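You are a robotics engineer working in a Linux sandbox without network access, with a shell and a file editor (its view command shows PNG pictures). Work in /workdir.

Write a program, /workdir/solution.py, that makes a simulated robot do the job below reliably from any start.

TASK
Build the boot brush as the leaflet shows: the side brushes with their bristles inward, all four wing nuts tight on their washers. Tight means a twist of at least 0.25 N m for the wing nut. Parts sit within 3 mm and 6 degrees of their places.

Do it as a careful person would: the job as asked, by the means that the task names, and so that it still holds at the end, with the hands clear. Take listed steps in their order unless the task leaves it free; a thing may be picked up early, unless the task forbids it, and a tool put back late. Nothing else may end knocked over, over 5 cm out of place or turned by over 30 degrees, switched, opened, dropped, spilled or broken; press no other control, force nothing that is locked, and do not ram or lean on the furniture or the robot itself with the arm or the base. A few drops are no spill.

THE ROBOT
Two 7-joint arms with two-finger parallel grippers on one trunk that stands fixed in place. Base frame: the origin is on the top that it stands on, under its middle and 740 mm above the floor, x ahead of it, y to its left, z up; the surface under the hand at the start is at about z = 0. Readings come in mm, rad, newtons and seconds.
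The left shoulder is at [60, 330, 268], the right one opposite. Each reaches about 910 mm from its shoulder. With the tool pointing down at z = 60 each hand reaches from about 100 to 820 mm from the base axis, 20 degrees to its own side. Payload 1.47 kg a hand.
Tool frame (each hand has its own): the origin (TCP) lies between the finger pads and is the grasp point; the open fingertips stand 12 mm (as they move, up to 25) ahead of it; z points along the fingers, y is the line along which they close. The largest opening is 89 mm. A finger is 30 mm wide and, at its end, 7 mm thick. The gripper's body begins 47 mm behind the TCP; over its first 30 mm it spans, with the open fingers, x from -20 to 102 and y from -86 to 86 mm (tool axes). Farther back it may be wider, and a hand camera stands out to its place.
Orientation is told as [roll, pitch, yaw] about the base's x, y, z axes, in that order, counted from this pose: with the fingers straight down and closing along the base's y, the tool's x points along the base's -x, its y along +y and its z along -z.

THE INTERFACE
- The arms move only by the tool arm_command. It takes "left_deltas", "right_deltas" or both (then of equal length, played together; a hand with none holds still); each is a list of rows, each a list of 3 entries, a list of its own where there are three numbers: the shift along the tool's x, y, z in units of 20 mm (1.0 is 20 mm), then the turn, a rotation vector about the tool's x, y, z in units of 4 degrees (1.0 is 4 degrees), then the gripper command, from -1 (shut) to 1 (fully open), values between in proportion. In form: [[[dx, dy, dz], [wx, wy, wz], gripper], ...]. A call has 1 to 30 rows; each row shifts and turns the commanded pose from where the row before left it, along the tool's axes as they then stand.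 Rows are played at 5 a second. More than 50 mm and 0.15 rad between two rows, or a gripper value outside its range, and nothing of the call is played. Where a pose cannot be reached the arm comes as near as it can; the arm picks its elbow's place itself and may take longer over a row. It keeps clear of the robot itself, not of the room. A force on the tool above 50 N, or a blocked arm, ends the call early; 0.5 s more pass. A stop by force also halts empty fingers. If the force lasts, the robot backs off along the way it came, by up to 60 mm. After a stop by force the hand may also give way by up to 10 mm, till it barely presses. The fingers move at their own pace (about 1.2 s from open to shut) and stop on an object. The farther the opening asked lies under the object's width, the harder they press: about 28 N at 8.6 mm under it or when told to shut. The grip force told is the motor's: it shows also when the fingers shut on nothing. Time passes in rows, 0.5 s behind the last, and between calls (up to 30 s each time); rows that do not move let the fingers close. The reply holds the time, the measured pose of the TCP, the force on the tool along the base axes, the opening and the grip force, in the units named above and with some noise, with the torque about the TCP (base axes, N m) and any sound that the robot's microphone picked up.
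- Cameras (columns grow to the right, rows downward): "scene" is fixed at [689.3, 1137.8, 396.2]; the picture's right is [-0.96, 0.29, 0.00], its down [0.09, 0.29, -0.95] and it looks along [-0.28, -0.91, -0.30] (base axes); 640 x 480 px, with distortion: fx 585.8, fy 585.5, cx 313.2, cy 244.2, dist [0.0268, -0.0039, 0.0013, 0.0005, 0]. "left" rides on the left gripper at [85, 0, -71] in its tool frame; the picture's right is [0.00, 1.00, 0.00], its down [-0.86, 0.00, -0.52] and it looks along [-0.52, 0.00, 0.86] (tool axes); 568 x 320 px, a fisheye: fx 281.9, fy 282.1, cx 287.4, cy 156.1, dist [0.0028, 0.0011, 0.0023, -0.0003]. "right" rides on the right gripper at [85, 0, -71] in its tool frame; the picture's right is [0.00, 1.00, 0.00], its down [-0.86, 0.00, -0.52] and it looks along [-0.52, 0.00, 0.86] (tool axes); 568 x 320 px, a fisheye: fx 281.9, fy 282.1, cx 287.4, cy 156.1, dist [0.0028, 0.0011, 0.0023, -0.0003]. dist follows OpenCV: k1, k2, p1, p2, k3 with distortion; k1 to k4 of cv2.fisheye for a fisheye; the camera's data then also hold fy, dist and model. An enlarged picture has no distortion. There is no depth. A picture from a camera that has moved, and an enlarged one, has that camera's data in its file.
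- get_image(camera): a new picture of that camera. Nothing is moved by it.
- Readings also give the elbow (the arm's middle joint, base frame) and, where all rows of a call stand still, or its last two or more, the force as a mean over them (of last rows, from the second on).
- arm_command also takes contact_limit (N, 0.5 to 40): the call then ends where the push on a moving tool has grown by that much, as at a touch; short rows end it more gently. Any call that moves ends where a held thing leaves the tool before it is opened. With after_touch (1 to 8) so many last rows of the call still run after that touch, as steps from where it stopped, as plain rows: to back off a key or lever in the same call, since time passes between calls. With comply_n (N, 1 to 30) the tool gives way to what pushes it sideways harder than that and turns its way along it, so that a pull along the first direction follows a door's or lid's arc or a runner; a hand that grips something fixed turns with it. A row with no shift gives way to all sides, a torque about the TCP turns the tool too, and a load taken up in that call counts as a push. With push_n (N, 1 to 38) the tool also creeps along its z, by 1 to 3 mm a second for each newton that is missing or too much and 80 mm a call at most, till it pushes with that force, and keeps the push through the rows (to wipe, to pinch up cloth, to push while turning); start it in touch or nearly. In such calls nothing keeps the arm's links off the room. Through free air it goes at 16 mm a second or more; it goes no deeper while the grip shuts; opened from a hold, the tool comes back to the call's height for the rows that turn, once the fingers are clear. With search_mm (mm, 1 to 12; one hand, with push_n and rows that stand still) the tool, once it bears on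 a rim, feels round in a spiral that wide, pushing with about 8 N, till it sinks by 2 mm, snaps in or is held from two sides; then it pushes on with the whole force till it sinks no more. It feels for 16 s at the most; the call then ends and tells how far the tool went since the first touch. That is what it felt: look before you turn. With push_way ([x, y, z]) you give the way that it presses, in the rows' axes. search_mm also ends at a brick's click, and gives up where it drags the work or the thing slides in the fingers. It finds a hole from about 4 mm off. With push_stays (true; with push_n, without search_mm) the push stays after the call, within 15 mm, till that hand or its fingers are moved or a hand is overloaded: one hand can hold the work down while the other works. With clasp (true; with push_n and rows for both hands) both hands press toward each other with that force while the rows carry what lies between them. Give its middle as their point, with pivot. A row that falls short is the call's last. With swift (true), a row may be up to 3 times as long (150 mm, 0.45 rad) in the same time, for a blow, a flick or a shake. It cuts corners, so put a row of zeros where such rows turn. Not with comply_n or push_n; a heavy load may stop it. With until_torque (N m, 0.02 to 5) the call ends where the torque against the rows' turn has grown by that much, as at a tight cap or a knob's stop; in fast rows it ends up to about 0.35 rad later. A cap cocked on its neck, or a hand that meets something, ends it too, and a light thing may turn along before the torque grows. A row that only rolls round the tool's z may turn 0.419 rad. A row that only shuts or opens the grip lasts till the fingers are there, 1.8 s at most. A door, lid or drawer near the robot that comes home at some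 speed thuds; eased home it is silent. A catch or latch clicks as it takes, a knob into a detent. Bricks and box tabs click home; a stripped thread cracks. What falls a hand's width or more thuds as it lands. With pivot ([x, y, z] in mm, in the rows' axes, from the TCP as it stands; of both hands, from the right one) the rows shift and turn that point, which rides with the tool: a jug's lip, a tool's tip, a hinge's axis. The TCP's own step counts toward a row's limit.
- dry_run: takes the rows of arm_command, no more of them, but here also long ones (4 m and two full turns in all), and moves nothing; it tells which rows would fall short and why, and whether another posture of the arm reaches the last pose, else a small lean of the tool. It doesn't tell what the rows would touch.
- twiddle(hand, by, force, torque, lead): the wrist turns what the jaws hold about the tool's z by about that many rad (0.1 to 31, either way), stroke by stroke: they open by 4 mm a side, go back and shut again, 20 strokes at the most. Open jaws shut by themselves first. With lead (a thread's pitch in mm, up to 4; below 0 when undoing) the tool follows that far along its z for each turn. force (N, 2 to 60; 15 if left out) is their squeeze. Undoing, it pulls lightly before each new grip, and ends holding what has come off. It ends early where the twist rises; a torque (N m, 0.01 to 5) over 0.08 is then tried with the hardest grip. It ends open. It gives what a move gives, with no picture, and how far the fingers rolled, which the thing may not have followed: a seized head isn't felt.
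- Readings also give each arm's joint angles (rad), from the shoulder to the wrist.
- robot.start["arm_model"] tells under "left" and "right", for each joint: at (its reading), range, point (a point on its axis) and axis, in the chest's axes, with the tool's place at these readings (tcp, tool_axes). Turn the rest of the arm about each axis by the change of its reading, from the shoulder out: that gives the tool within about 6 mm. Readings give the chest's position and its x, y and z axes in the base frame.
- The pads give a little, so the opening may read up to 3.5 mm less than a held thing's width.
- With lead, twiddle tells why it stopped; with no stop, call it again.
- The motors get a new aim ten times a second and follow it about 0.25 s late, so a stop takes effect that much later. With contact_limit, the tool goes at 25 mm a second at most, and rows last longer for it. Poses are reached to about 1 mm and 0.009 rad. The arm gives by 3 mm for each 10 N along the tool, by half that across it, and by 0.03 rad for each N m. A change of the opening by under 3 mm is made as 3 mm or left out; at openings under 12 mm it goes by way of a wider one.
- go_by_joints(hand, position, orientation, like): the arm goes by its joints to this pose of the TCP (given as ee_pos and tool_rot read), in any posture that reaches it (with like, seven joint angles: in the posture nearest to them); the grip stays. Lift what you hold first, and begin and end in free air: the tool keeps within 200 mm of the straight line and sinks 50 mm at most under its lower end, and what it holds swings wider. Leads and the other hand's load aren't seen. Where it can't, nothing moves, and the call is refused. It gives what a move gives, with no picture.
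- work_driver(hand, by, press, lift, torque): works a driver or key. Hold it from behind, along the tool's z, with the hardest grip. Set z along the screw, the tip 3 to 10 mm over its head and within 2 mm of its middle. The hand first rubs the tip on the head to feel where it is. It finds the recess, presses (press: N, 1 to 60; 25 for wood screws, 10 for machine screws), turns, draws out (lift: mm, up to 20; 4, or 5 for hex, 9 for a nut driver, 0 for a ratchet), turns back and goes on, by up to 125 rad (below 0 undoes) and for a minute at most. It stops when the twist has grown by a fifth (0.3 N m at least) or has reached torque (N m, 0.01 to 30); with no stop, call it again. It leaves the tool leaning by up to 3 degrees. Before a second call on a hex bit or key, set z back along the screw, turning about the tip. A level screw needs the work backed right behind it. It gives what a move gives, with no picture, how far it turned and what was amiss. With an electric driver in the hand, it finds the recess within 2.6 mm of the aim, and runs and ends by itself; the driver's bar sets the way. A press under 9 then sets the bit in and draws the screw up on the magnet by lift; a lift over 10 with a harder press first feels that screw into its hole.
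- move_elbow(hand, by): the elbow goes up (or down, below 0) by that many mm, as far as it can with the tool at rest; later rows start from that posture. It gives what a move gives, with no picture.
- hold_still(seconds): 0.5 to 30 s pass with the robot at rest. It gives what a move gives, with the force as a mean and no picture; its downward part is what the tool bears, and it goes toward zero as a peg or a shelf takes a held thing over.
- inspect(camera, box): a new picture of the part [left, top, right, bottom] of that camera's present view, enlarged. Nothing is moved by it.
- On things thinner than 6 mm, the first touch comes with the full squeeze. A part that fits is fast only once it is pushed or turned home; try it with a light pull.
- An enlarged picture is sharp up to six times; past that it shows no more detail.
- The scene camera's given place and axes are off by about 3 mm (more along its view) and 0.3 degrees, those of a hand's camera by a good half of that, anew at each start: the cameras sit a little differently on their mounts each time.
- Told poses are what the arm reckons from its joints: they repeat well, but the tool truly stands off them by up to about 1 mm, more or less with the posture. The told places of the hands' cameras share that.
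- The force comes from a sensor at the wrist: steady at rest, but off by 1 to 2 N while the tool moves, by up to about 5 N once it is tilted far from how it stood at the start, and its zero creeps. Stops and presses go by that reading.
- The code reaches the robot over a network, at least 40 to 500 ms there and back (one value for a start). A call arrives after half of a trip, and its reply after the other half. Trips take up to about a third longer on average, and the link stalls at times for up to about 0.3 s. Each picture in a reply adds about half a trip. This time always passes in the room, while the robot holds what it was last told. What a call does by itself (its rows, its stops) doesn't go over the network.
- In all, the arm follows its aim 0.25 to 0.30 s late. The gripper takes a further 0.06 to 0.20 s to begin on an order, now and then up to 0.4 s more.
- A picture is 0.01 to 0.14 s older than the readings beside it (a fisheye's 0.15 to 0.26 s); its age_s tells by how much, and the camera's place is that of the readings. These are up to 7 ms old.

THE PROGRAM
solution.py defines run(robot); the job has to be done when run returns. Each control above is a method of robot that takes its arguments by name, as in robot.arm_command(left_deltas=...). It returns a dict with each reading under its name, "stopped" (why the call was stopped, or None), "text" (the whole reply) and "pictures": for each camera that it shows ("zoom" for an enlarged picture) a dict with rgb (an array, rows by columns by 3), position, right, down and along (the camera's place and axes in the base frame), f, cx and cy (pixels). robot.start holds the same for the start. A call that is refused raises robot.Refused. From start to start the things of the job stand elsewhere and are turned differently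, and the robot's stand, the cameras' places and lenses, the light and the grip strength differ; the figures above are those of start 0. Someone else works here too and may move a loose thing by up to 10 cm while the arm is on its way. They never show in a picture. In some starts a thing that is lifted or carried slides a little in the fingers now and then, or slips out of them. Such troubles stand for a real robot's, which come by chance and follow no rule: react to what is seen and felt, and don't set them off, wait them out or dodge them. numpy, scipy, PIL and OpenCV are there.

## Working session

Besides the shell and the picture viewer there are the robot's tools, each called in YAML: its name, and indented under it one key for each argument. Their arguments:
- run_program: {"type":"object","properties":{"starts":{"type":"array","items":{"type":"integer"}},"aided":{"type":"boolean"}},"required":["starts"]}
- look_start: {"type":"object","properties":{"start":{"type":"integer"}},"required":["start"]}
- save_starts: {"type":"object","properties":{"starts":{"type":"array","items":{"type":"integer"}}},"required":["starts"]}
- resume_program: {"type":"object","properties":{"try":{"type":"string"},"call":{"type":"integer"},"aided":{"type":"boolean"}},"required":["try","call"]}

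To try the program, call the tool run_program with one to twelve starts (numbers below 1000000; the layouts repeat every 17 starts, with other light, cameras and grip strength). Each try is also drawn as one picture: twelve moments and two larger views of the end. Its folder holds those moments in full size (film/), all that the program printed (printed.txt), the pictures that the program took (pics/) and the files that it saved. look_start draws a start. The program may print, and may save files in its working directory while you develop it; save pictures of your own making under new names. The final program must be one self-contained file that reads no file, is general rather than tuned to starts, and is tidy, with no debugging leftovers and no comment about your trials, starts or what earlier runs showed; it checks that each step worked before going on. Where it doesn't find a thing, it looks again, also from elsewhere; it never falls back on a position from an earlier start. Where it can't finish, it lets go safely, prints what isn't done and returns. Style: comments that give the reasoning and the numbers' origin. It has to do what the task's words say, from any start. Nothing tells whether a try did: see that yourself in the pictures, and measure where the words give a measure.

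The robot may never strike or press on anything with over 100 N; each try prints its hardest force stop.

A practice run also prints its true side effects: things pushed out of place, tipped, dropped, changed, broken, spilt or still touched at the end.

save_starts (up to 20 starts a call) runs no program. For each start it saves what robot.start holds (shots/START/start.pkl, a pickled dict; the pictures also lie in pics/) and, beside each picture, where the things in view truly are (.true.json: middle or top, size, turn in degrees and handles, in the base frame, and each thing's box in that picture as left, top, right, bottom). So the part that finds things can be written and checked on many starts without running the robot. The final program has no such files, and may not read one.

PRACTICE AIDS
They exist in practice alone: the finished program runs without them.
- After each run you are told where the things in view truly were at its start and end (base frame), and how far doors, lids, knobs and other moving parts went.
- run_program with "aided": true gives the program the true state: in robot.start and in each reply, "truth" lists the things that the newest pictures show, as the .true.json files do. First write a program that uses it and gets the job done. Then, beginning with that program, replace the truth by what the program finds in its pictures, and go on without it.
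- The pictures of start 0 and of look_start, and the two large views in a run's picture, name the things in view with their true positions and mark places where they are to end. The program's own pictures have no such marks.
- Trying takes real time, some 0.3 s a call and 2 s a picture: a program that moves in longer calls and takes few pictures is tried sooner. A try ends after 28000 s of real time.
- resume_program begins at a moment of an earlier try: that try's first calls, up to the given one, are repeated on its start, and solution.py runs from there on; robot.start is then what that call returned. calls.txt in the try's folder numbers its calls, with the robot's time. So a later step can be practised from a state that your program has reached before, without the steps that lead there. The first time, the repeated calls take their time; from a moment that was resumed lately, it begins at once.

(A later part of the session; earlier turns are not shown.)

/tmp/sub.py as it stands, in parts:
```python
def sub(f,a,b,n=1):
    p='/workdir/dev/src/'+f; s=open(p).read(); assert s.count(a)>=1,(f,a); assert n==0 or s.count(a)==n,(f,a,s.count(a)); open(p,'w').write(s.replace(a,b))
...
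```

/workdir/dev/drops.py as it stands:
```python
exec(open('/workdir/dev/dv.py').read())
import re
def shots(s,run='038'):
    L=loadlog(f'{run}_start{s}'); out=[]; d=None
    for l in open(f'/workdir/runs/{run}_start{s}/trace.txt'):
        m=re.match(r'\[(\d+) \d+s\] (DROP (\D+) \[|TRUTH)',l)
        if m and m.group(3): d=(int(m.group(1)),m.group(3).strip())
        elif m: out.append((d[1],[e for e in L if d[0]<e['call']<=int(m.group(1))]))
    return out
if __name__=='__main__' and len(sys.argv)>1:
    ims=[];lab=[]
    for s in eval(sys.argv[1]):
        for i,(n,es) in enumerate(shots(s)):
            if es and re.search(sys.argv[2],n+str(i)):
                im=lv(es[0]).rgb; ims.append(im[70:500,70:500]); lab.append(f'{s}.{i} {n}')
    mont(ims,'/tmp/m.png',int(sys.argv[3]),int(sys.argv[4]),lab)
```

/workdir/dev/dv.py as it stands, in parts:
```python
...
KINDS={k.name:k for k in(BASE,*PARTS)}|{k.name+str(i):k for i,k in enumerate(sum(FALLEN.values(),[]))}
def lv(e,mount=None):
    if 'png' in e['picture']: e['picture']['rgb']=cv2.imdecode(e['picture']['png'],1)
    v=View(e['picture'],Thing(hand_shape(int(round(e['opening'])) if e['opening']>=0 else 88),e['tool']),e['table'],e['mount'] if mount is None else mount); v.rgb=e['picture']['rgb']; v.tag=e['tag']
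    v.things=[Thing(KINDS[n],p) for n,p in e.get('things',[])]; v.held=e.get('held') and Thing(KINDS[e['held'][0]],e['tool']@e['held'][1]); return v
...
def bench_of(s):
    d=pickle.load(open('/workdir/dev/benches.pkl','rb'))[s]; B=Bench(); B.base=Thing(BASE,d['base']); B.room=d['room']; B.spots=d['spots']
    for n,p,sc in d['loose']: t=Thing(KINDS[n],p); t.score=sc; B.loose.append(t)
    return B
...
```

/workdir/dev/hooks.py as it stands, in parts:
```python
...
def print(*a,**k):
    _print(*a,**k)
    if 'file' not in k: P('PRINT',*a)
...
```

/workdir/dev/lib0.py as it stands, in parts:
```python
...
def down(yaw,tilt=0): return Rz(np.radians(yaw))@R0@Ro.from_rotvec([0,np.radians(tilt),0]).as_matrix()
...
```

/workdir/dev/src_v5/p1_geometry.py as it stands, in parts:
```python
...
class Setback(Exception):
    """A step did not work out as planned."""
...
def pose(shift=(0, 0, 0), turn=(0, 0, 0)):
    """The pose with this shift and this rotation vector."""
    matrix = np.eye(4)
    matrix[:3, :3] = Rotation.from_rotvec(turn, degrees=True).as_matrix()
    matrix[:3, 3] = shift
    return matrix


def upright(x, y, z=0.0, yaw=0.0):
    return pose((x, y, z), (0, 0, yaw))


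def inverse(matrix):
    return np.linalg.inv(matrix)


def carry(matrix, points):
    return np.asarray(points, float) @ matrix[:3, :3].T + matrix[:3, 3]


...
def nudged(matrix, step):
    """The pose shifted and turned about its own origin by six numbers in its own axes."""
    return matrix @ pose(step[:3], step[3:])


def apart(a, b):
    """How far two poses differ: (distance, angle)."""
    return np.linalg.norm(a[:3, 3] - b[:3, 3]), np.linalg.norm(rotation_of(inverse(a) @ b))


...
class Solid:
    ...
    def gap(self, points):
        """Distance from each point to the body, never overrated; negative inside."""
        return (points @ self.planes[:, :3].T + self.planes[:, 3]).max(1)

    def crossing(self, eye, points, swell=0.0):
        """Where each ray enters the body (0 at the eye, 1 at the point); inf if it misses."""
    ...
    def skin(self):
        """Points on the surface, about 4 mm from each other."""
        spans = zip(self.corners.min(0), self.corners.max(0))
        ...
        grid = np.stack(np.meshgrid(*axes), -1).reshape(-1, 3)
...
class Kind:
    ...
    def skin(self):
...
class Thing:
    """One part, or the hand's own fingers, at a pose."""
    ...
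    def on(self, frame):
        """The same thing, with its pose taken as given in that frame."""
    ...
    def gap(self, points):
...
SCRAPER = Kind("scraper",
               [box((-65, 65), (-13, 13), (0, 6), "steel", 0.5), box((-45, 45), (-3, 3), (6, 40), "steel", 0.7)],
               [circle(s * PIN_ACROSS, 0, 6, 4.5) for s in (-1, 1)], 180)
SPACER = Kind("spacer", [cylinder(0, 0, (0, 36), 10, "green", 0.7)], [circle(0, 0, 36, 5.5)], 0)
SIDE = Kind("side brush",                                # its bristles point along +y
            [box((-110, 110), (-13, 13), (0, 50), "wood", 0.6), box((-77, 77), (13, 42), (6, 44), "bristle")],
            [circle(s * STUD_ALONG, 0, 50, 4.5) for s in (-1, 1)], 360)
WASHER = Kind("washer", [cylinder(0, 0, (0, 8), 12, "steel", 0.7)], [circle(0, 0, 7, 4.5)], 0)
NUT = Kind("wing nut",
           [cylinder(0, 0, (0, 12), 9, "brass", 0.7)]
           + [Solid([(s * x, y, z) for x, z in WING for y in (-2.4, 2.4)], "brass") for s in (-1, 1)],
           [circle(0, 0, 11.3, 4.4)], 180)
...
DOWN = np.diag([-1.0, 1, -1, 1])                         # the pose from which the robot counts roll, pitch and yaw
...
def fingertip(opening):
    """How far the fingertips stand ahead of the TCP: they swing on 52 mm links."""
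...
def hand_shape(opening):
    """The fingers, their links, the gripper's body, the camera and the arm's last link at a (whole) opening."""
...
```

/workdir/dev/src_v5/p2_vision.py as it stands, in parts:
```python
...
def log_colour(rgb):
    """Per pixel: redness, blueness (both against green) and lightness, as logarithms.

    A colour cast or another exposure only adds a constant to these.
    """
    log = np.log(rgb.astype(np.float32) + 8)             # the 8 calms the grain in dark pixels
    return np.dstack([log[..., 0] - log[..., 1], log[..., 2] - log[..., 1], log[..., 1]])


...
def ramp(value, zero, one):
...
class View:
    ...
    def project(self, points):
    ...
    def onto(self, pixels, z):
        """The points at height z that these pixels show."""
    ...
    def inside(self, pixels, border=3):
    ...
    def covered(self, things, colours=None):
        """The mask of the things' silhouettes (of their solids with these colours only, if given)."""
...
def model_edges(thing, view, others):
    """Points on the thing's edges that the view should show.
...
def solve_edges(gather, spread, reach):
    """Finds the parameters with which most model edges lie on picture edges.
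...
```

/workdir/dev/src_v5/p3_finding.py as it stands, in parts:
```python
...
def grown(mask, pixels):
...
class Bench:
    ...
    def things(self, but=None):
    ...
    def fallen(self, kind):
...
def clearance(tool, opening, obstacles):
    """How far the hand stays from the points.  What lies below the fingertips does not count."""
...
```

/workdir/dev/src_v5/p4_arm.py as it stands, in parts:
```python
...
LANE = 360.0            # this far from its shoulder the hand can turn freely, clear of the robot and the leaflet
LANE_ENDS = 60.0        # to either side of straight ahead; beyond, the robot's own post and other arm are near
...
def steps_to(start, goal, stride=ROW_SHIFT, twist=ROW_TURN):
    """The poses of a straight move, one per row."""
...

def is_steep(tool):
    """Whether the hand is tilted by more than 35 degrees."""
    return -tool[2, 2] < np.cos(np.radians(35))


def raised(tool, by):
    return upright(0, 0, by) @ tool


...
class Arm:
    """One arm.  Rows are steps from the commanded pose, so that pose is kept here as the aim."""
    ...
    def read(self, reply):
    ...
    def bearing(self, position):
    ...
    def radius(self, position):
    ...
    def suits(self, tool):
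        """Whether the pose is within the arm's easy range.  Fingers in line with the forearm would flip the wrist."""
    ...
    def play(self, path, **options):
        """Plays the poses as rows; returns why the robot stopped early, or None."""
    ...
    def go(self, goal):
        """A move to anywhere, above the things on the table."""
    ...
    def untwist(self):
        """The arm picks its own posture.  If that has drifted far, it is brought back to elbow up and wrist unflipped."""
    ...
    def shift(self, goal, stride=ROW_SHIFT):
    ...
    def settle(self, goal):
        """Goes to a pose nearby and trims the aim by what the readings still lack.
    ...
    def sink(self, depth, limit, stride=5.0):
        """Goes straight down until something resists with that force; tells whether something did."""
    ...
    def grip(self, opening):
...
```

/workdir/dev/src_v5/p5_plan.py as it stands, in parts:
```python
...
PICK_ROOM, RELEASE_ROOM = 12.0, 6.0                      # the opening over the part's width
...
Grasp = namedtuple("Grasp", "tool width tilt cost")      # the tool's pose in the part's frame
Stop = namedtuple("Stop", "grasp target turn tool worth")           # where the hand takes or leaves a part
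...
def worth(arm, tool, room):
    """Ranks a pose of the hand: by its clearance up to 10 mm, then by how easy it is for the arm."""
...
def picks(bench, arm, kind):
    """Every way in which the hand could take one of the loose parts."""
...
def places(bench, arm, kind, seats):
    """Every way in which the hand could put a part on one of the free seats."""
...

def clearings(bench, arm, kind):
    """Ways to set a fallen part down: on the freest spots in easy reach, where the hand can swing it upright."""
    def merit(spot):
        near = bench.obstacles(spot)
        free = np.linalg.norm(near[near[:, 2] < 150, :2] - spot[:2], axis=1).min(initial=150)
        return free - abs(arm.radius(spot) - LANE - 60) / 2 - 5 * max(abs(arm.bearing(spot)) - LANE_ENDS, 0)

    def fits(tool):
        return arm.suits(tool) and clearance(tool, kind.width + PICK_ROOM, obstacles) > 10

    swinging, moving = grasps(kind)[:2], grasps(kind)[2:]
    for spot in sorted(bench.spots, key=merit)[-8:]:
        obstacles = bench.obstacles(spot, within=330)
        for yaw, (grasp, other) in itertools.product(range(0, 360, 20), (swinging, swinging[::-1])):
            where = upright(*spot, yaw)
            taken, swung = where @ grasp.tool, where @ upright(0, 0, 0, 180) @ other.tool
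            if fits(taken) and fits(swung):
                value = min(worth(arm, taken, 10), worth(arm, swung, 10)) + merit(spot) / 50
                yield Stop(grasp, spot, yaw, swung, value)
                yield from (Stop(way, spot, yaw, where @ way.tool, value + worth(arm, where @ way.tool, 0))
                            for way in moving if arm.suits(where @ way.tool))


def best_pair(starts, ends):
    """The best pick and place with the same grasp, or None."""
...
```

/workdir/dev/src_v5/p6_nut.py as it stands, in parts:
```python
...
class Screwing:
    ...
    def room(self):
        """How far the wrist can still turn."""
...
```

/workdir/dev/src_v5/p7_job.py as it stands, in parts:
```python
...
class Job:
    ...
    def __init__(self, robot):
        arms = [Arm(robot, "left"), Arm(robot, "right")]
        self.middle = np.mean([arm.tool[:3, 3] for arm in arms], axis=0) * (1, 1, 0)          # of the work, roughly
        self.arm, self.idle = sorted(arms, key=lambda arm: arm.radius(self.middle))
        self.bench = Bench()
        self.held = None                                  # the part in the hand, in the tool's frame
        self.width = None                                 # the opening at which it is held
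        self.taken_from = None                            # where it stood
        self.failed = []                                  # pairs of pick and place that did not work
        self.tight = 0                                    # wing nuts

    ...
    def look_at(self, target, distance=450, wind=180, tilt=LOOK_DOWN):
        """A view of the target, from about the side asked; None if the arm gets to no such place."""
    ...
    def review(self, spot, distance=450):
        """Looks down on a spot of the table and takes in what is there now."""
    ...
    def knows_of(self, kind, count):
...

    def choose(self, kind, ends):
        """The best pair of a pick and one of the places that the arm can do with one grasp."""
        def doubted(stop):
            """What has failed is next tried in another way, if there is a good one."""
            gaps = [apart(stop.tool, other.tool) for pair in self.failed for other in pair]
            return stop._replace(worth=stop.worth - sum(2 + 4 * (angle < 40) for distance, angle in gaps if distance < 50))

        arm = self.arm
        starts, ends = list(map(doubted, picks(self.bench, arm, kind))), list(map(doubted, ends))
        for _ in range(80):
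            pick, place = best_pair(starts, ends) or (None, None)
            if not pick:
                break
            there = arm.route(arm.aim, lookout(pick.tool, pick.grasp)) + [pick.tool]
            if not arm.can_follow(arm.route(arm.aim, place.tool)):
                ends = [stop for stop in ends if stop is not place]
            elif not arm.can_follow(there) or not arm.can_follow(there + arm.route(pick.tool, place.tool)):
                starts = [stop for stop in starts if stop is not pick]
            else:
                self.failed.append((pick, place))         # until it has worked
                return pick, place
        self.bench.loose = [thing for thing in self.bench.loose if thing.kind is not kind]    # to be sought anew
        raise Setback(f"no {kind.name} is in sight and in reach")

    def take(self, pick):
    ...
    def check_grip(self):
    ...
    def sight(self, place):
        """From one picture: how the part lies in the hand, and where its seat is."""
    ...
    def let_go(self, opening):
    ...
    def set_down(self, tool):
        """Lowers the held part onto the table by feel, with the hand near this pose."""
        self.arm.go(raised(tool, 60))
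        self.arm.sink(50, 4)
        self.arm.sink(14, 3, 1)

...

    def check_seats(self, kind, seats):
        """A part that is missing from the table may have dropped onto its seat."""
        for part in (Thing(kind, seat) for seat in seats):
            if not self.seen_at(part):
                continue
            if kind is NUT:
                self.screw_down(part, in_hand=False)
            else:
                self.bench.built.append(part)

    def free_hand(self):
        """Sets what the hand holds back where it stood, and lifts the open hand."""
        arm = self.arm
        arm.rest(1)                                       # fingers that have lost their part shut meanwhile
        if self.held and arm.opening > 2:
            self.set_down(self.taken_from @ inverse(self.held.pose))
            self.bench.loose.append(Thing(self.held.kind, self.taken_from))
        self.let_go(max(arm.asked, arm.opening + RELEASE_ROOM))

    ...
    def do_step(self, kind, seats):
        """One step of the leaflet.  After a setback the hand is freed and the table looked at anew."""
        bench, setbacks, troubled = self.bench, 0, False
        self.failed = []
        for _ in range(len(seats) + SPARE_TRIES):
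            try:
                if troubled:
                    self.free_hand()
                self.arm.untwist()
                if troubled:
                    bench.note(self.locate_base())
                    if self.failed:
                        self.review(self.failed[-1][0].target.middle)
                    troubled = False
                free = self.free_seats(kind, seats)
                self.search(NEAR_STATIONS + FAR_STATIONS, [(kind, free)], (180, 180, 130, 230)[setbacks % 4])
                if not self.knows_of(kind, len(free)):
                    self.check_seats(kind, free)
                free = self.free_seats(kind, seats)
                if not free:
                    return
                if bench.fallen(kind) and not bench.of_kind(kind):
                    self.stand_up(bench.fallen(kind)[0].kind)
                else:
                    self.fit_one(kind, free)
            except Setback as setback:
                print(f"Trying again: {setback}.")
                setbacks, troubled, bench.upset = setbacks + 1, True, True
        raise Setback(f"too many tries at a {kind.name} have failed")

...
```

View /tmp/m.png

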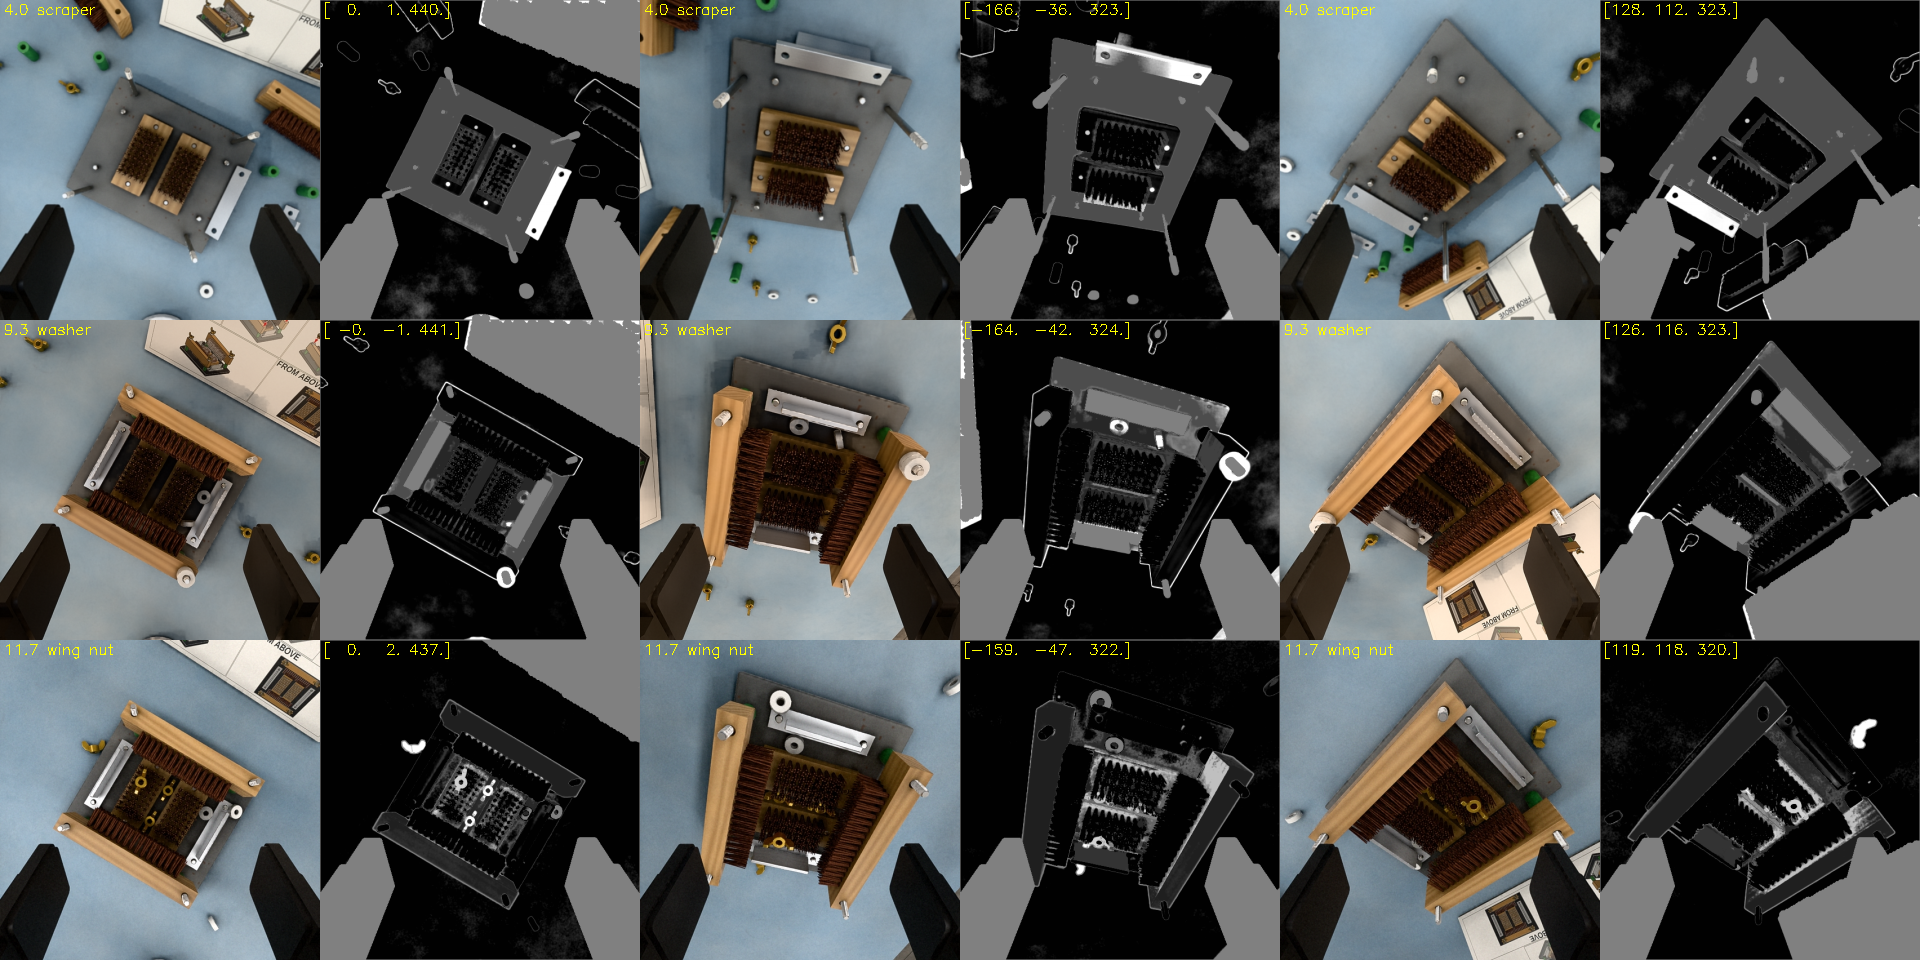

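```bash
cd /workdir; cat > dev/src/p3x_strays.py <<'E'
# --------------------------------------------------------------------------
# Finding a stray: a dropped part that lies any way up, on anything
# --------------------------------------------------------------------------

MATERIALS = ("table", "grey", "steel", "wood", "bristle", "green", "brass")


class Evidence:
    """What one view shows beyond the known things.

    gains tells, per material and pixel, by how much that material matches better than the one expected there.
    """

    def __init__(self, view, bench):
        self.view = view
        self.heights, expected = self.drawn(bench.things())
        leaflet = np.zeros(expected.shape, bool)          # it is white, and shows pictures of the parts
        leaflet[self.lookup(bench.room[view.inside(view.project(bench.room))])] = True
        telling = ~(grown(view.covered([view.hand]), 3) | grown(leaflet, 10))
        telling[[0, -1]] = telling[:, [0, -1]] = False    # what lies outside the picture is looked up on its border
        shown = self.materials(telling & (expected == "grey"))
        # The known things may be off by a pixel or two, and wood shows between the tufts of a brush.
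        matches = [image * grown(expected == name, 2) for name, image in shown.items()]
        matched = np.max([*matches, 0.7 * shown["wood"] * (expected == "bristle")], axis=0)
        self.gains = np.array([(shown[name] - matched) * telling for name in MATERIALS])

    def drawn(self, things):
        """Per pixel, the height and the material of the nearest surface."""
        view, eye = self.view, self.view.camera[:3, 3]
        grid = np.stack(np.meshgrid(*map(np.arange, view.size)), -1)
        heights, materials = np.zeros(grid.shape[:2]), np.full(grid.shape[:2], "table", object)
        for thing in things:
            back = inverse(thing.pose)
            for solid in thing.kind.solids:
                pixels = view.project(carry(thing.pose, solid.corners))
                low, high = np.clip([pixels.min(0), pixels.max(0) + 2], 0, view.size).astype(int)
                window = np.s_[low[1]:high[1], low[0]:high[0]]
                entry = solid.crossing(carry(back, eye), carry(back, view.onto(grid[window].reshape(-1, 2), 0)))
                height = eye[2] * (1 - entry.reshape(heights[window].shape))
                materials[window][height > heights[window]] = solid.colour
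                heights[window] = np.maximum(heights[window], height)
        return heights, materials

    def materials(self, plate):
        """The view's colour classes, with steel told from the darker plate and brass from the redder wood.

        Deep shade may be plate or bristles, and in light shade steel looks like the table that it mirrors.
        """
        classes, (red, blue, light) = self.view.classes, np.moveaxis(self.view.colour, 2, 0)
        bright = ramp(light - np.percentile(light[plate], 80), 0.1, 0.35) if plate.any() else 1.0
        shade, black = ramp(light, -0.2, -0.45), ramp(light, -1.1, -1.6)
        yellow = ramp(-blue - red, 0.25, 0.5) * (1 - black)
        return {**classes,
                "grey": np.maximum(classes["grey"] * (1 - bright), 0.7 * black * (1 - classes["green"])),
                "steel": classes["grey"] * (0.6 + 0.4 * bright) + 0.8 * shade * classes["table"],
                "bristle": np.maximum(classes["bristle"], 0.7 * black),
                "wood": classes["wood"] * (1 - 0.5 * yellow), "brass": classes["brass"] * (0.4 + 0.6 * yellow)}

    def lookup(self, points):
        column, row = np.moveaxis(np.clip(self.view.project(points).round(), 0, self.view.size - 1).astype(int), -1, 0)
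        return row, column

    def weigh(self, points, materials):
        """The gain from having these materials at these points, and which of them the known things leave in sight."""
        row, column = self.lookup(points)
        in_view = points[..., 2] > self.heights[row, column] - 2
        return self.gains[materials, row, column] * in_view, in_view


@lru_cache(maxsize=None)
def facets(kind):
    """200 points on the outside of a part, with their normals and materials."""
    found = []
    for solid in kind.solids:
        points = solid.skin()
        normals = solid.planes[np.argmax(points @ solid.planes[:, :3].T + solid.planes[:, 3], axis=1), :3]
        points = points - normals * solid.gap(points)[:, None]
        bare = Thing(kind, np.eye(4)).gap(points + normals) > 0
        for rim in kind.rims:
            bare &= np.linalg.norm((points - rim.mean(0))[:, :2], axis=1) > np.ptp(rim[:, 0]) / 2
        found.append(np.c_[points, normals, np.full(len(points), MATERIALS.index(solid.colour))][bare])
    found = np.random.default_rng(0).permutation(np.vstack(found))[:200]
    return found[:, :3], found[:, 3:6], found[:, 6].astype(int)


def support(kind, evidence, poses):
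    """How well the views bear out each of many poses of a part; about 1 at best."""
    points, normals, materials = facets(kind)
    turns, shifts = poses[:, :3, :3].swapaxes(1, 2), poses[:, None, :3, 3]
    points, normals, total, ever_seen = points @ turns + shifts, normals @ turns, 0, False
    for seen in evidence:
        to_eye = seen.view.camera[:3, 3] - shifts.mean((0, 1))
        gain, in_view = seen.weigh(points, materials)
        total = total + gain * np.maximum(normals @ to_eye, 0) / np.linalg.norm(to_eye)
        ever_seen = ever_seen | in_view
    # A body shows a quarter of its surface.  What no view could see is likely inside the table or another part.
    return (4 * total / len(evidence) - 0.6 * ~ever_seen).mean(1)


def likely_places(kind, evidence, around):
    """The few places near a spot where most views show the part's materials unexpectedly."""
    steps = np.arange(-220.0, 221, 5)
    cells = np.stack(np.meshgrid(around[0] + steps, around[1] + steps, np.arange(4.0, 140, 5)), -1)
    materials = set(facets(kind)[2])
    votes = np.mean([np.max([seen.weigh(cells, material)[0] for material in materials], axis=0) for seen in evidence], axis=0)
    votes = ndimage.gaussian_filter(np.maximum(votes, 0) ** 2, 2 if kind.radius > 50 else 1, mode="constant")
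    peaks = (votes == ndimage.maximum_filter(votes, 7)) & (votes > 0.01)
    return cells[peaks][np.argsort(-votes[peaks])[:4]]


def rough_poses(kind, evidence, place):
    """Tries the part every way up at a place, and lets the best poses climb by ever smaller random steps."""
    def jittered(poses, count, shift, turn):
        steps = random.normal(size=(len(poses), count, 6)) * (random.random((len(poses), count, 6)) < 0.6)
        steps[:, 0] = 0
        moves = np.tile(np.eye(4), (*steps.shape[:2], 1, 1))
        moves[..., :3, :3] = Rotation.from_rotvec(turn * steps[..., 3:].reshape(-1, 3)).as_matrix().reshape(-1, count, 3, 3)
        moves[..., :3, 3] = middle + shift * np.ptp(kind.corners, axis=0) * steps[..., :3]
        options = poses[:, None] @ moves @ pose(-middle)
        return options, support(kind, evidence, options.reshape(-1, 4, 4)).reshape(-1, count)

    random, middle = np.random.default_rng(0), facets(kind)[0].mean(0)
    poses = np.array([pose(place, turn) @ pose(-middle) for turn in Rotation.random(800, 0).as_rotvec(degrees=True)])
    for size, kept in zip(np.geomspace(1, 0.06, 16), np.geomspace(60, 12, 16).astype(int)):
        options, scores = jittered(poses, max(900 // len(poses), 4), 0.2 * size, 0.5 * size)
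        best = np.argsort(-scores.max(1))[:kept]
        poses = options[best, scores.argmax(1)[best]]
    # Colours alone may leave open which way up it lies.
    return [one for index, one in enumerate(poses) if (poses[:index, :3, 2] @ one[:3, 2] < 0.9).all()][:3]


def find_stray(kind, views, bench, around):
    """A part of this kind that the views show near a spot, besides the known things; or None."""
    def fitted(rough):
        def gather(x):
            return [(view, model_edges(Thing(kind, nudged(rough, x)), view, bench.things()),
                     lambda y, view=view: inverse(view.camera) @ nudged(rough, y)) for view in views]

        turn = np.degrees(2 / kind.radius)
        step, share = solve_edges(gather, (2, 2, 2, 6, turn, turn), 4)
        stray = Thing(kind, nudged(rough, step))
        stray.score = support(kind, evidence, stray.pose[None])[0] * ramp(share, 0.65, 1)
        stray.dbg = support(kind, evidence, np.array([rough, stray.pose])), share
        return stray

    evidence = [Evidence(view, bench) for view in views]
    rough = [one for place in likely_places(kind, evidence, around) for one in rough_poses(kind, evidence, place)]
    rough = sorted(rough, key=lambda one: -support(kind, evidence, one[None])[0])[:5]
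    return sorted(map(fitted, rough), key=lambda stray: -stray.score)


E
cat > dev/tstray.py <<'E'
import sys,time; A=sys.argv[1:]; sys.argv=sys.argv[:1]
exec(open('/workdir/dev/drops.py').read())
def one(a):
    s,i=a; n,es=shots(s)[i]; vs=[lv(e) for e in es]; k=KINDS[n]; B=bench_of(s); B.things=lambda:vs[0].things; B.base=vs[0].things[0]
    t=time.time(); F=find_stray(k,vs,B,B.base.pose[:3,3]); o=f'{s} {i} {n} {len(vs)} {time.time()-t:.0f}s'; seen=[]
    for st in F:
        c=carry(st.pose,(k.corners.min(0)+k.corners.max(0))/2); T=min((t for t in es[-1]['truth'] if n in t['name']),key=lambda t:np.linalg.norm(t['centre']-c))
        if sum(np.linalg.norm(c-q)<k.radius for q in seen)>=(2 if k in(SCRAPER,NUT) else 1): continue
        seen.append(c)
        o+=f'\n    {st.score:.2f} {st.dbg[0]} sh {st.dbg[1]:.2f} {carry(inverse(B.base.pose),c).round()} {np.degrees(np.arccos(st.pose[2,2])):.0f} true {(c-T["centre"]).round()} {T["tilt"]}'
    return o
from multiprocessing import Pool
for o in Pool(4).map(one,eval(A[0]),1): print(o)
E
nproc; OMP_NUM_THREADS=1 python3 dev/tstray.py '[(1,0),(2,0),(3,0),(4,0),(5,0),(7,0),(8,0),(3,1),(9,0),(9,1),(10,3),(11,0),(9,4),(10,4),(11,4),(11,5)]'
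```

```text
2
1 0 sole brush 3 4s
    0.73 [0.97 0.96] sh 0.91 [101.   4.  43.] 178 true [ 0. -1. -1.] 180
2 0 sole brush 3 4s
    0.63 [0.72 0.67] sh 0.98 [-88.  -1.  50.] 102 true [ 2. -0.  2.] 97
3 0 scraper 3 10s
    1.14 [1.23 1.15] sh 1.00 [179.  -2.   8.] 99 true [ 0. -3. -1.] 106
    0.02 [0.07 0.03] sh 0.89 [-209.    1.   25.] 27 true [8. 0. 5.] 0
    0.00 [0.11 0.07] sh 0.44 [  95. -180.  115.] 67 true [  67. -187.  106.] 106
    0.00 [0.08 0.02] sh 0.43 [  98. -199.   89.] 141 true [  83. -199.   80.] 106
4 0 scraper 3 11s
    0.52 [0.74 0.7 ] sh 0.91 [-128.    6.   50.] 14 true [11. 11. 32.] 145
    0.49 [0.87 0.76] sh 0.87 [-123.    7.   47.] 33 true [13. 14. 29.] 145
5 0 scraper 3 4s
    0.69 [0.97 0.94] sh 0.91 [123.  -0.  47.] 30 true [-14. -12.  29.] 145
7 0 side brush 3 11s
    0.32 [0.38 0.36] sh 0.96 [12. -5. 90.] 12 true [-0. -0.  1.] 169
8 0 side brush 3 13s
    0.58 [0.72 0.67] sh 0.96 [ 23. 128.  57.] 163 true [-0. -1.  1.] 162
3 1 spacer 3 11s
    0.98 [1.   0.98] sh 1.00 [-101. -133.   10.] 87 true [-2. -2. -0.] 90
    0.00 [0.32 0.25] sh 0.44 [ -99. -122.   26.] 46 true [-8.  7. 16.] 90
9 0 washer 3 8s
    0.00 [0.19 0.12] sh 0.21 [ 106. -199.   46.] 98 true [258.   7.  16.] 20
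    0.00 [0.17 0.11] sh 0.64 [  77. -180.   82.] 73 true [224.   1.  52.] 20
9 1 washer 3 9s
    0.75 [0.78 0.75] sh 1.00 [-94.  93. 113.] 178 true [-1.  0.  1.] 1
    0.01 [0.17 0.09] sh 0.70 [  58. -169.  103.] 72 true [203.  -6.  73.] 20
    0.00 [0.18 0.13] sh 0.52 [  85. -185.   77.] 68 true [234.   2.  47.] 20
10 3 washer 3 9s
    0.77 [0.8  0.77] sh 1.00 [-95. -92. 113.] 8 true [ 0. -1.  1.] 0
    0.30 [0.32 0.3 ] sh 1.00 [-119.  -98.   39.] 88 true [-1. -0.  6.] 90
    0.00 [0.31 0.3 ] sh 0.19 [ -8. 250. 112.] 94 true [-265.   93.   79.] 90
11 0 washer 3 9s
    0.48 [0.53 0.48] sh 1.00 [-119.  -57.   33.] 42 true [-2.  0.  3.] 156
    -0.19 [-0.05 -0.19] sh 1.00 [-244.  -33.    9.] 98 true [-107.  -70.  -21.] 156
9 4 wing nut 3 10s
    0.80 [0.84 0.8 ] sh 1.00 [-158.  -29.    9.] 92 true [-348. -365.   -2.] 0
    -0.00 [-0.08 -0.11] sh 0.39 [ 9. 49. 40.] 147 true [-287. -191.   29.] 0
    -0.00 [-0.19 -0.23] sh 0.38 [-90.   8.  94.] 64 true [-327. -290.   83.] 0
    -0.01 [-0.09 -0.13] sh 0.67 [ 9. 47. 56.] 65 true [-286. -193.   45.] 0
10 4 wing nut 3 8s
    0.11 [0.19 0.17] sh 0.87 [ 48. -12.  77.] 8 true [-297. -100.   66.] 0
    0.06 [0.18 0.15] sh 0.80 [ 49. -11.  80.] 18 true [-297.  -99.   69.] 0
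    0.00 [0.07 0.01] sh 0.31 [-88.  71.  69.] 120 true [-443. -162.   58.] 0
11 4 wing nut 3 4s
    0.00 [0.2  0.12] sh 0.65 [ -1. -33.  46.] 103 true [-312. -149.   35.] 0
    0.00 [0.21 0.19] sh 0.64 [  0. -24.  44.] 109 true [-318. -141.   33.] 0
11 5 wing nut 3 5s
    0.11 [0.26 0.2 ] sh 0.84 [ 41. -16.  78.] 9 true [-1.  0.  2.] 0
    0.01 [0.12 0.03] sh 0.71 [  4. -38.  50.] 34 true [-12. -41. -26.] 0
    0.00 [0.2  0.13] sh 0.66 [ -1. -23.  44.] 106 true [-26. -34. -32.] 0
```

```bash
cd /workdir; python3 - <<'E'
exec(open('/tmp/sub.py').read())
f='p3x_strays.py'
sub(f,'''        Deep shade may be plate or bristles, and in light shade steel looks like the table that it mirrors.''',
'''        Deep shade may be plate or bristles.  The sides of steel and brass may look like the table or bristles that they mirror.''')
sub(f,'''                "wood": classes["wood"] * (1 - 0.5 * yellow), "brass": classes["brass"] * (0.4 + 0.6 * yellow)}''',
'''                "wood": classes["wood"] * (1 - 0.5 * yellow),
                "brass": classes["brass"] * (0.4 + 0.6 * yellow) + 0.75 * classes["bristle"]}''')
sub(f,'"""200 points on the outside of a part, with their normals and materials."""','"""Points on the outside of a part, shuffled, with their normals and materials."""')
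sub(f,'permutation(np.vstack(found))[:200]','permutation(np.vstack(found))')
sub(f,'''    points, normals, materials = facets(kind)
    turns''','''    points, normals, materials = (column[:200] for column in facets(kind))
    turns''')
sub(f,'''        stray.dbg = support(kind, evidence, np.array([rough, stray.pose])), share
''','')
sub(f,'''    return sorted(map(fitted, rough), key=lambda stray: -stray.score)''','''    return max(map(fitted, rough), key=lambda stray: stray.score, default=None)''')
sub(f,'"""A part of this kind that the views show near a spot, besides the known things; or None."""','"""What looks most like a part of this kind near a spot, besides the known things; None if nothing does."""')

f='p4_arm.py'
between(f,'def is_steep(tool):','def raised(','''def lean_of(tool):
    """How far the hand is from pointing straight down."""
    return np.degrees(np.arccos(np.clip(-tool[2, 2], -1, 1)))


def is_steep(tool):
    return lean_of(tool) > 35


def drawn_back(tool, by):
    return tool @ pose((0, 0, -by))


''')

f='p5_plan.py'
between(f,'def clearings(','    def fits(tool):','''def free_spots(bench, arm, count):
    """The freest spots of the table in easy reach, each with its merit."""
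    def merit(spot):
        free = np.linalg.norm(low[:, :2] - spot[:2], axis=1).min(initial=150)
        return free - abs(arm.radius(spot) - LANE - 60) / 2 - 5 * max(abs(arm.bearing(spot)) - LANE_ENDS, 0)

    obstacles = bench.obstacles(bench.base.middle, within=np.inf)
    low = obstacles[obstacles[:, 2] < 150]
    return sorted(((spot, merit(spot)) for spot in bench.spots), key=lambda pair: -pair[1])[:count]


def clearings(bench, arm, kind):
    """Ways to set a fallen part down: on free spots where the hand can swing it upright."""
''')
sub(f,'for spot in sorted(bench.spots, key=merit)[-8:]:','for spot, merit in free_spots(bench, arm, 8):')
sub(f,'merit(spot) / 50','merit / 50')

open('/workdir/dev/src/p5x_rescue.py','w').write('''# --------------------------------------------------------------------------
# Choosing how to pick a stray up and how to set it down
# --------------------------------------------------------------------------

STRAY_ROOM = 14.0       # the opening over a stray's width, as its pose is known to 3 mm only
RUN_IN = 50.0           # the last stretch to a stray, and the first away from it, goes along the fingers

# The ways in which the hand may lean to set a stray down: up to 60 degrees, beyond which the wrist gets too low.
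# A part on its side is then left 30 degrees from upright, from where it rights itself; one on its head takes two goes.
LEANS = np.array([upright(0, 0, 0, way) @ pose(turn=(lean, 0, 0)) @ upright(0, 0, 0, -way) @ DOWN
                  for lean in range(0, 61, 5) for way in range(0, 360, 30)])


def pinch(points, x, depth):
    """Where pads at x close on a part, given by points in the tool's axes, when they reach that far past its top.

    Returns the TCP, the width, and how far behind the fingertips the pads bear; None if they would not hold it.
    """
    strip = points[np.abs(points[:, 0] - x) < 15]
    tip = strip[:, 2].min() + depth
    between = strip[strip[:, 2] < tip + 3]
    low, high = between[:, 1].min(), between[:, 1].max()
    one, other = (between[np.abs(between[:, 1] - side) < 0.7][:, ::2] for side in (low, high))
    first, last = np.maximum(one.min(0), other.min(0)), np.minimum(one.max(0), other.max(0))
    if (last - first).min() < -1 or tip - first[1] < 5 or high - low < 5:
        return None
    return (x, (low + high) / 2, tip - fingertip(high - low)), high - low, tip - first[1]


def setting_down(kind, tool, width):
    """For a grasp: the hand's pose over the origin that leaves the part most upright and lowest, and a cost for what lacks."""
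    part, ups = Thing(kind, inverse(tool)), LEANS[:, 2, :3]
    floor = (carry(part.pose, kind.corners) @ ups.T).min(0)
    lowest = (hand_shape(round(width + RELEASE_ROOM)).corners @ ups.T).min(0)
    tilt = np.degrees(np.arccos(np.clip(ups @ part.pose[:3, 2], -1, 1)))
    if kind in (SIDE, SPACER, WASHER):                   # the same either way up
        tilt = np.minimum(tilt, 180 - tilt)
    cost = np.where(lowest > floor + 0.5, (tilt + ups @ part.middle - floor) / 2 + 6 * ups[:, 2], np.inf)
    best = np.argmin(cost)
    return upright(*-carry(LEANS[best], part.middle)[:2], -floor[best]) @ LEANS[best], cost[best]


def stray_grasps(stray):
    """The ways to close the fingers on two opposite sides of a stray from above."""
    kind, points = stray.kind, facets(stray.kind)[0]
    large = kind.radius > 50
    closings = [(0, 0, turn) for turn in range(0, 180, 180 if large else 90 if kind is NUT else 30)] + [(90, 0, 0)]
    for closing, swing, flip in itertools.product(closings, range(0, 360, 15), (0, 180)):
        axes = pose(turn=closing) @ pose(turn=(0, swing, 0)) @ pose(turn=(0, 0, flip))
        lean = lean_of(stray.pose @ axes)
        if lean > 50 or (large and abs(axes[0, 2]) > 0.55):           # a long part must not hang down to the studs
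            continue
        local = carry(inverse(axes), points)
        for along, depth in itertools.product((0, -15, 15, -30, 30) if large else (0, -8, 8), range(7, 32, 3)):
            held = pinch(local, local[:, 0].mean() + along, depth)
            if held:
                position, width, bite = held
                tool = axes @ pose(position)
                cost = setting_down(kind, tool, width)[1] + lean / 8 + abs(along) / 6 + max(16 - bite, 0) / 2
                yield Grasp(tool, width, 0, cost)


def stray_picks(bench, arm, stray):
    """The grasps of a stray for which the hand has room on its way in and out, the best first."""
    obstacles = bench.obstacles(stray.middle, within=330)
    own = carry(stray.pose, facets(stray.kind)[0])
    for grasp in sorted(stray_grasps(stray), key=lambda grasp: grasp.cost):
        tool, opening = stray.pose @ grasp.tool, grasp.width + STRAY_ROOM
        before = drawn_back(tool, RUN_IN)
        way = [tool, drawn_back(tool, RUN_IN / 2), before, raised(before, 40), raised(tool, 30)]
        lowest = min(carry(tool, hand_shape(round(gap)).corners)[:, 2].min() for gap in (grasp.width, opening))
        if (grasp.cost < np.inf and lowest > 0.5 and arm.suits(tool) and arm.suits(before)
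                and clearance(tool, grasp.width + 3, own) > 0 and all(clearance(step, opening, obstacles) > 1 for step in way)):
            yield Stop(grasp, stray, 0, tool, worth(arm, tool, clearance(tool, opening, obstacles)))


def stray_places(bench, arm, starts):
    """For each pick of a stray, a few ways to set it down where it has room to topple."""
    def ways(kind, grasp):
        over_origin = setting_down(kind, grasp.tool, grasp.width)[0]
        for (spot, merit, obstacles), yaw in itertools.product(spots, range(0, 360, 20)):
            tool = upright(*spot, yaw) @ over_origin
            way = tool, drawn_back(tool, RUN_IN)
            if (all(map(arm.suits, way)) and Thing(kind, tool @ inverse(grasp.tool)).gap(obstacles).min(initial=99) > 25
                    and all(clearance(step, grasp.width + STRAY_ROOM, obstacles) > 10 for step in way)):
                yield Stop(grasp, spot, yaw, tool, worth(arm, tool, 10) + merit / 50)

    spots = [(spot, merit, bench.obstacles(spot, within=330)) for spot, merit in free_spots(bench, arm, 25)]
    return [way for pick in starts for way in itertools.islice(ways(pick.target.kind, pick.grasp), 12)]


''')

f='p7_job.py'
sub(f,'''        self.failed = []                                  # pairs''','''        self.mishap = self.middle                         # where the hand was when it last may have lost or upset a part
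        self.failed = []                                  # pairs''')
sub(f,'''    def choose(self, kind, ends):
        """The best pair of a pick and one of the places that the arm can do with one grasp."""''','''    def plan(self, starts, ends):
        """The best pair of a pick and a place that the arm can do with one grasp, or None."""''')
sub(f,'list(map(doubted, picks(self.bench, arm, kind)))','list(map(doubted, starts))')
sub(f,'''                return pick, place
        self.bench.loose = [thing for thing in self.bench.loose if thing.kind is not kind]    # to be sought anew
        raise Setback(f"no {kind.name} is in sight and in reach")
''','''                self.mishap = pick.target.middle
                return pick, place
        return None

    def choose(self, kind, ends):
        """How to take a loose part of this kind to one of the places."""
        pair = self.plan(picks(self.bench, self.arm, kind), ends)
        if not pair:
            self.bench.loose = [thing for thing in self.bench.loose if thing.kind is not kind]        # to be sought anew
            raise Setback(f"no {kind.name} is in sight and in reach")
        return pair
''')
sub(f,'''        self.arm.go(raised(tool, 60))
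        self.arm.sink(50, 4)''','''        self.mishap = tool[:3, 3]
        self.arm.go(raised(tool, 60))
        self.arm.sink(50, 4)''')
sub(f,'''    def check_seats(self''','''    def seek_stray(self, kind, spot):
        """Looks round a spot from several sides, and then more closely at what may be the part."""
        views, stray = [], None
        for distance, winds, least in ((380, (70, 180, 290), 0.05), (270, (40, 130, 230, 320), 0.18)):
            spot = (*spot[:2], 40)
            views += [self.look_at(spot, distance + 50)] + [self.look_at(spot, distance, wind, 0) for wind in winds]
            views = [view for view in views if view]
            stray = find_stray(kind, views, self.bench, spot) if len(views) > 1 else None
            if not stray or stray.score < least:
                return None
            spot = stray.middle
        return stray

    def rescue(self, stray):
        """Takes a stray to a free spot and sets it down as upright as can be; tells whether there was a way."""
        arm, kind = self.arm, stray.kind
        starts = list(itertools.islice(stray_picks(self.bench, arm, stray), 20))
        pick, place = self.plan(starts, stray_places(self.bench, arm, starts)) or (None, None)
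        if not pick:
            return False
        arm.asked = pick.grasp.width + STRAY_ROOM
        arm.go(drawn_back(pick.tool, RUN_IN))
        arm.settle(drawn_back(pick.tool, RUN_IN))
        arm.play(steps_to(arm.aim, drawn_back(arm.aim, -RUN_IN), 5), contact_limit=4)
        if apart(arm.tool, pick.tool)[0] > 4:
            raise Setback("the fingers met something on their way in")
        arm.grip(0)
        if abs(arm.opening - pick.grasp.width) > 3.5:
            raise Setback(f"the fingers did not close on the {kind.name}")
        self.held, self.width = Thing(kind, inverse(pick.grasp.tool)), pick.grasp.width
        self.taken_from = self.held.on(place.tool).pose
        if arm.sink(-60, 15):
            self.held = None
            raise Setback(f"the {kind.name} is caught on something")
        self.check_grip()
        self.set_down(place.tool)
        arm.grip(self.width + RELEASE_ROOM)
        self.held = None
        arm.shift(drawn_back(arm.aim, RUN_IN), 5)
        self.let_go(arm.asked)
        arm.untwist()
        self.review(place.target, 350)
        return True

    def recover(self, kind):
        """Looks for a part that stands neither on the table nor on a seat; tells whether it could be fetched."""
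        spots = [self.mishap, self.bench.base.middle]
        for spot in spots[:1 + (np.linalg.norm((spots[0] - spots[1])[:2]) > 80)]:
            stray = self.seek_stray(kind, spot)
            if stray:
                return self.rescue(stray)
        return False

    def check_seats(self''')
sub(f,'''        if self.held and arm.opening > 2:
            self.set_down(self.taken_from @ inverse(self.held.pose))
            self.bench.loose.append(Thing(self.held.kind, self.taken_from))
''','''        if self.held and arm.opening > 2:
            self.set_down(self.taken_from @ inverse(self.held.pose))
            self.bench.loose.append(Thing(self.held.kind, self.taken_from))
''')
sub(f,'''        arm = self.arm
        arm.grip(opening)
        self.held = None
''','''        arm = self.arm
        arm.grip(opening)
        if self.held:
            self.held, self.mishap = None, arm.tool[:3, 3]
''')
sub(f,'''                if bench.fallen(kind) and not''','''                if not self.knows_of(kind, len(free)) and self.recover(kind):
                    continue
                if bench.fallen(kind) and not''')
E
cat > dev/tresc.py <<'E'
import sys,time; A=sys.argv[1:]; sys.argv=sys.argv[:1]
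exec(open('/workdir/dev/drops.py').read())
class R: pass
def one(a):
    s,i=a; n,es=shots(s)[i]; vs=[lv(e) for e in es]; k=KINDS[n]; B=bench_of(s); th=vs[0].things; B.base=th[0]; B.loose=th[1:]
    r=R(); r.start=pickle.load(open(f'/workdir/shots/{s}/start.pkl','rb')); arm=Arm(r,'left')
    st=find_stray(k,vs,B,B.base.pose[:3,3]); t=time.time()
    o=f'{s} {i} {n} sc {st.score:.2f} {carry(inverse(B.base.pose),st.middle).round()} tilt {np.degrees(np.arccos(st.pose[2,2])):.0f}'
    S=list(itertools.islice(stray_picks(B,arm,st),20)); t1=time.time(); En=stray_places(B,arm,S); p=best_pair(S,En)
    o+=f' | {len(S)} {len(En)} {t1-t:.0f}s {time.time()-t1:.0f}s'
    if p:
        a,b=p; F=b.tool@inverse(a.grasp.tool)
        o+=f' w {a.grasp.width:.0f} at {a.grasp.tool[:3,3].round()} lean {lean_of(a.tool):.0f} worth {a.worth:.0f} -> {b.target.round()} lean {lean_of(b.tool):.0f} tilt {np.degrees(np.arccos(np.clip(F[2,2],-1,1))):.0f}'
    return o
from multiprocessing import Pool
for o in Pool(2).map(one,eval(A[0]),1): print(o)
E
OMP_NUM_THREADS=1 python3 dev/tresc.py '[(1,0),(2,0),(3,0),(4,0),(6,1),(7,0),(8,0),(3,1),(5,4),(9,1),(11,0),(9,4),(10,4),(11,5)]'
```

```text
1 0 sole brush sc 0.73 [101.   4.  43.] tilt 178 | 20 240 0s 3s w 54 at [ 0.  0. -6.] lean 2 worth 10 -> [346. 570.  -0.] lean 60 tilt 120
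2 0 sole brush sc 0.63 [-88.  -1.  50.] tilt 102 | 20 240 0s 5s w 43 at [ 0. 32. 21.] lean 12 worth 10 -> [365. 597.  -0.] lean 60 tilt 30
3 0 scraper sc 1.03 [176.  -1.  11.] tilt 86 | 20 240 1s 1s w 6 at [ 0. 31.  3.] lean 4 worth 10 -> [347. 610.  -0.] lean 55 tilt 35
4 0 scraper sc 0.52 [-129.    6.   49.] tilt 7 | 20 240 0s 1s w 6 at [10.  0. 52.] lean 16 worth 10 -> [403. 566.  -0.] lean 15 tilt 0
6 1 side brush sc 0.76 [37. 78. 85.] tilt 90 | 20 136 0s 15s w 50 at [-5. -9. 25.] lean 2 worth 10 -> [353. 555.  -0.] lean 60 tilt 30
7 0 side brush sc 0.32 [ 16. -18.  93.] tilt 12 | 20 240 0s 3s w 55 at [-0. 14. 50.] lean 12 worth 10 -> [362. 547.  -0.] lean 0 tilt 0
8 0 side brush sc 0.59 [ 12. 119.  55.] tilt 163 | 20 240 0s 2s w 55 at [-7. 14. -0.] lean 8 worth 10 -> [410. 595.   0.] lean 15 tilt 180
3 1 spacer sc 0.98 [-101. -133.    9.] tilt 91 | 0 0 2s 0s
5 4 spacer sc 0.95 [ 98. -15.  32.] tilt 94 | 20 240 6s 4s w 20 at [-22.  13.  33.] lean 34 worth 10 -> [409. 587.  -0.] lean 60 tilt 0
9 1 washer sc 0.75 [-94.  93. 113.] tilt 178 | 20 240 0s 2s w 24 at [  0.  -0. -18.] lean 2 worth 10 -> [372. 619.  -0.] lean 0 tilt 180
11 0 washer sc 0.48 [-119.  -57.   33.] tilt 42 | 2 24 9s 1s w 24 at [-5.  0. 28.] lean 17 worth 2 -> [294. 582.  -0.] lean 20 tilt 10
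9 4 wing nut sc 0.81 [-158.  -29.    9.] tilt 92 | 2 24 1s 0s w 22 at [-25. -14.  11.] lean 24 worth 5 -> [372. 619.  -0.] lean 45 tilt 45
10 4 wing nut sc 0.15 [ 48. -12.  77.] tilt 7 | 12 144 2s 3s w 18 at [-0.  0. 31.] lean 7 worth 10 -> [402. 593.   0.] lean 0 tilt 0
11 5 wing nut sc 0.19 [ 41. -16.  78.] tilt 2 | 20 240 1s 4s w 18 at [-0. -0. 28.] lean 2 worth 10 -> [414. 582.  -0.] lean 0 tilt 0
```

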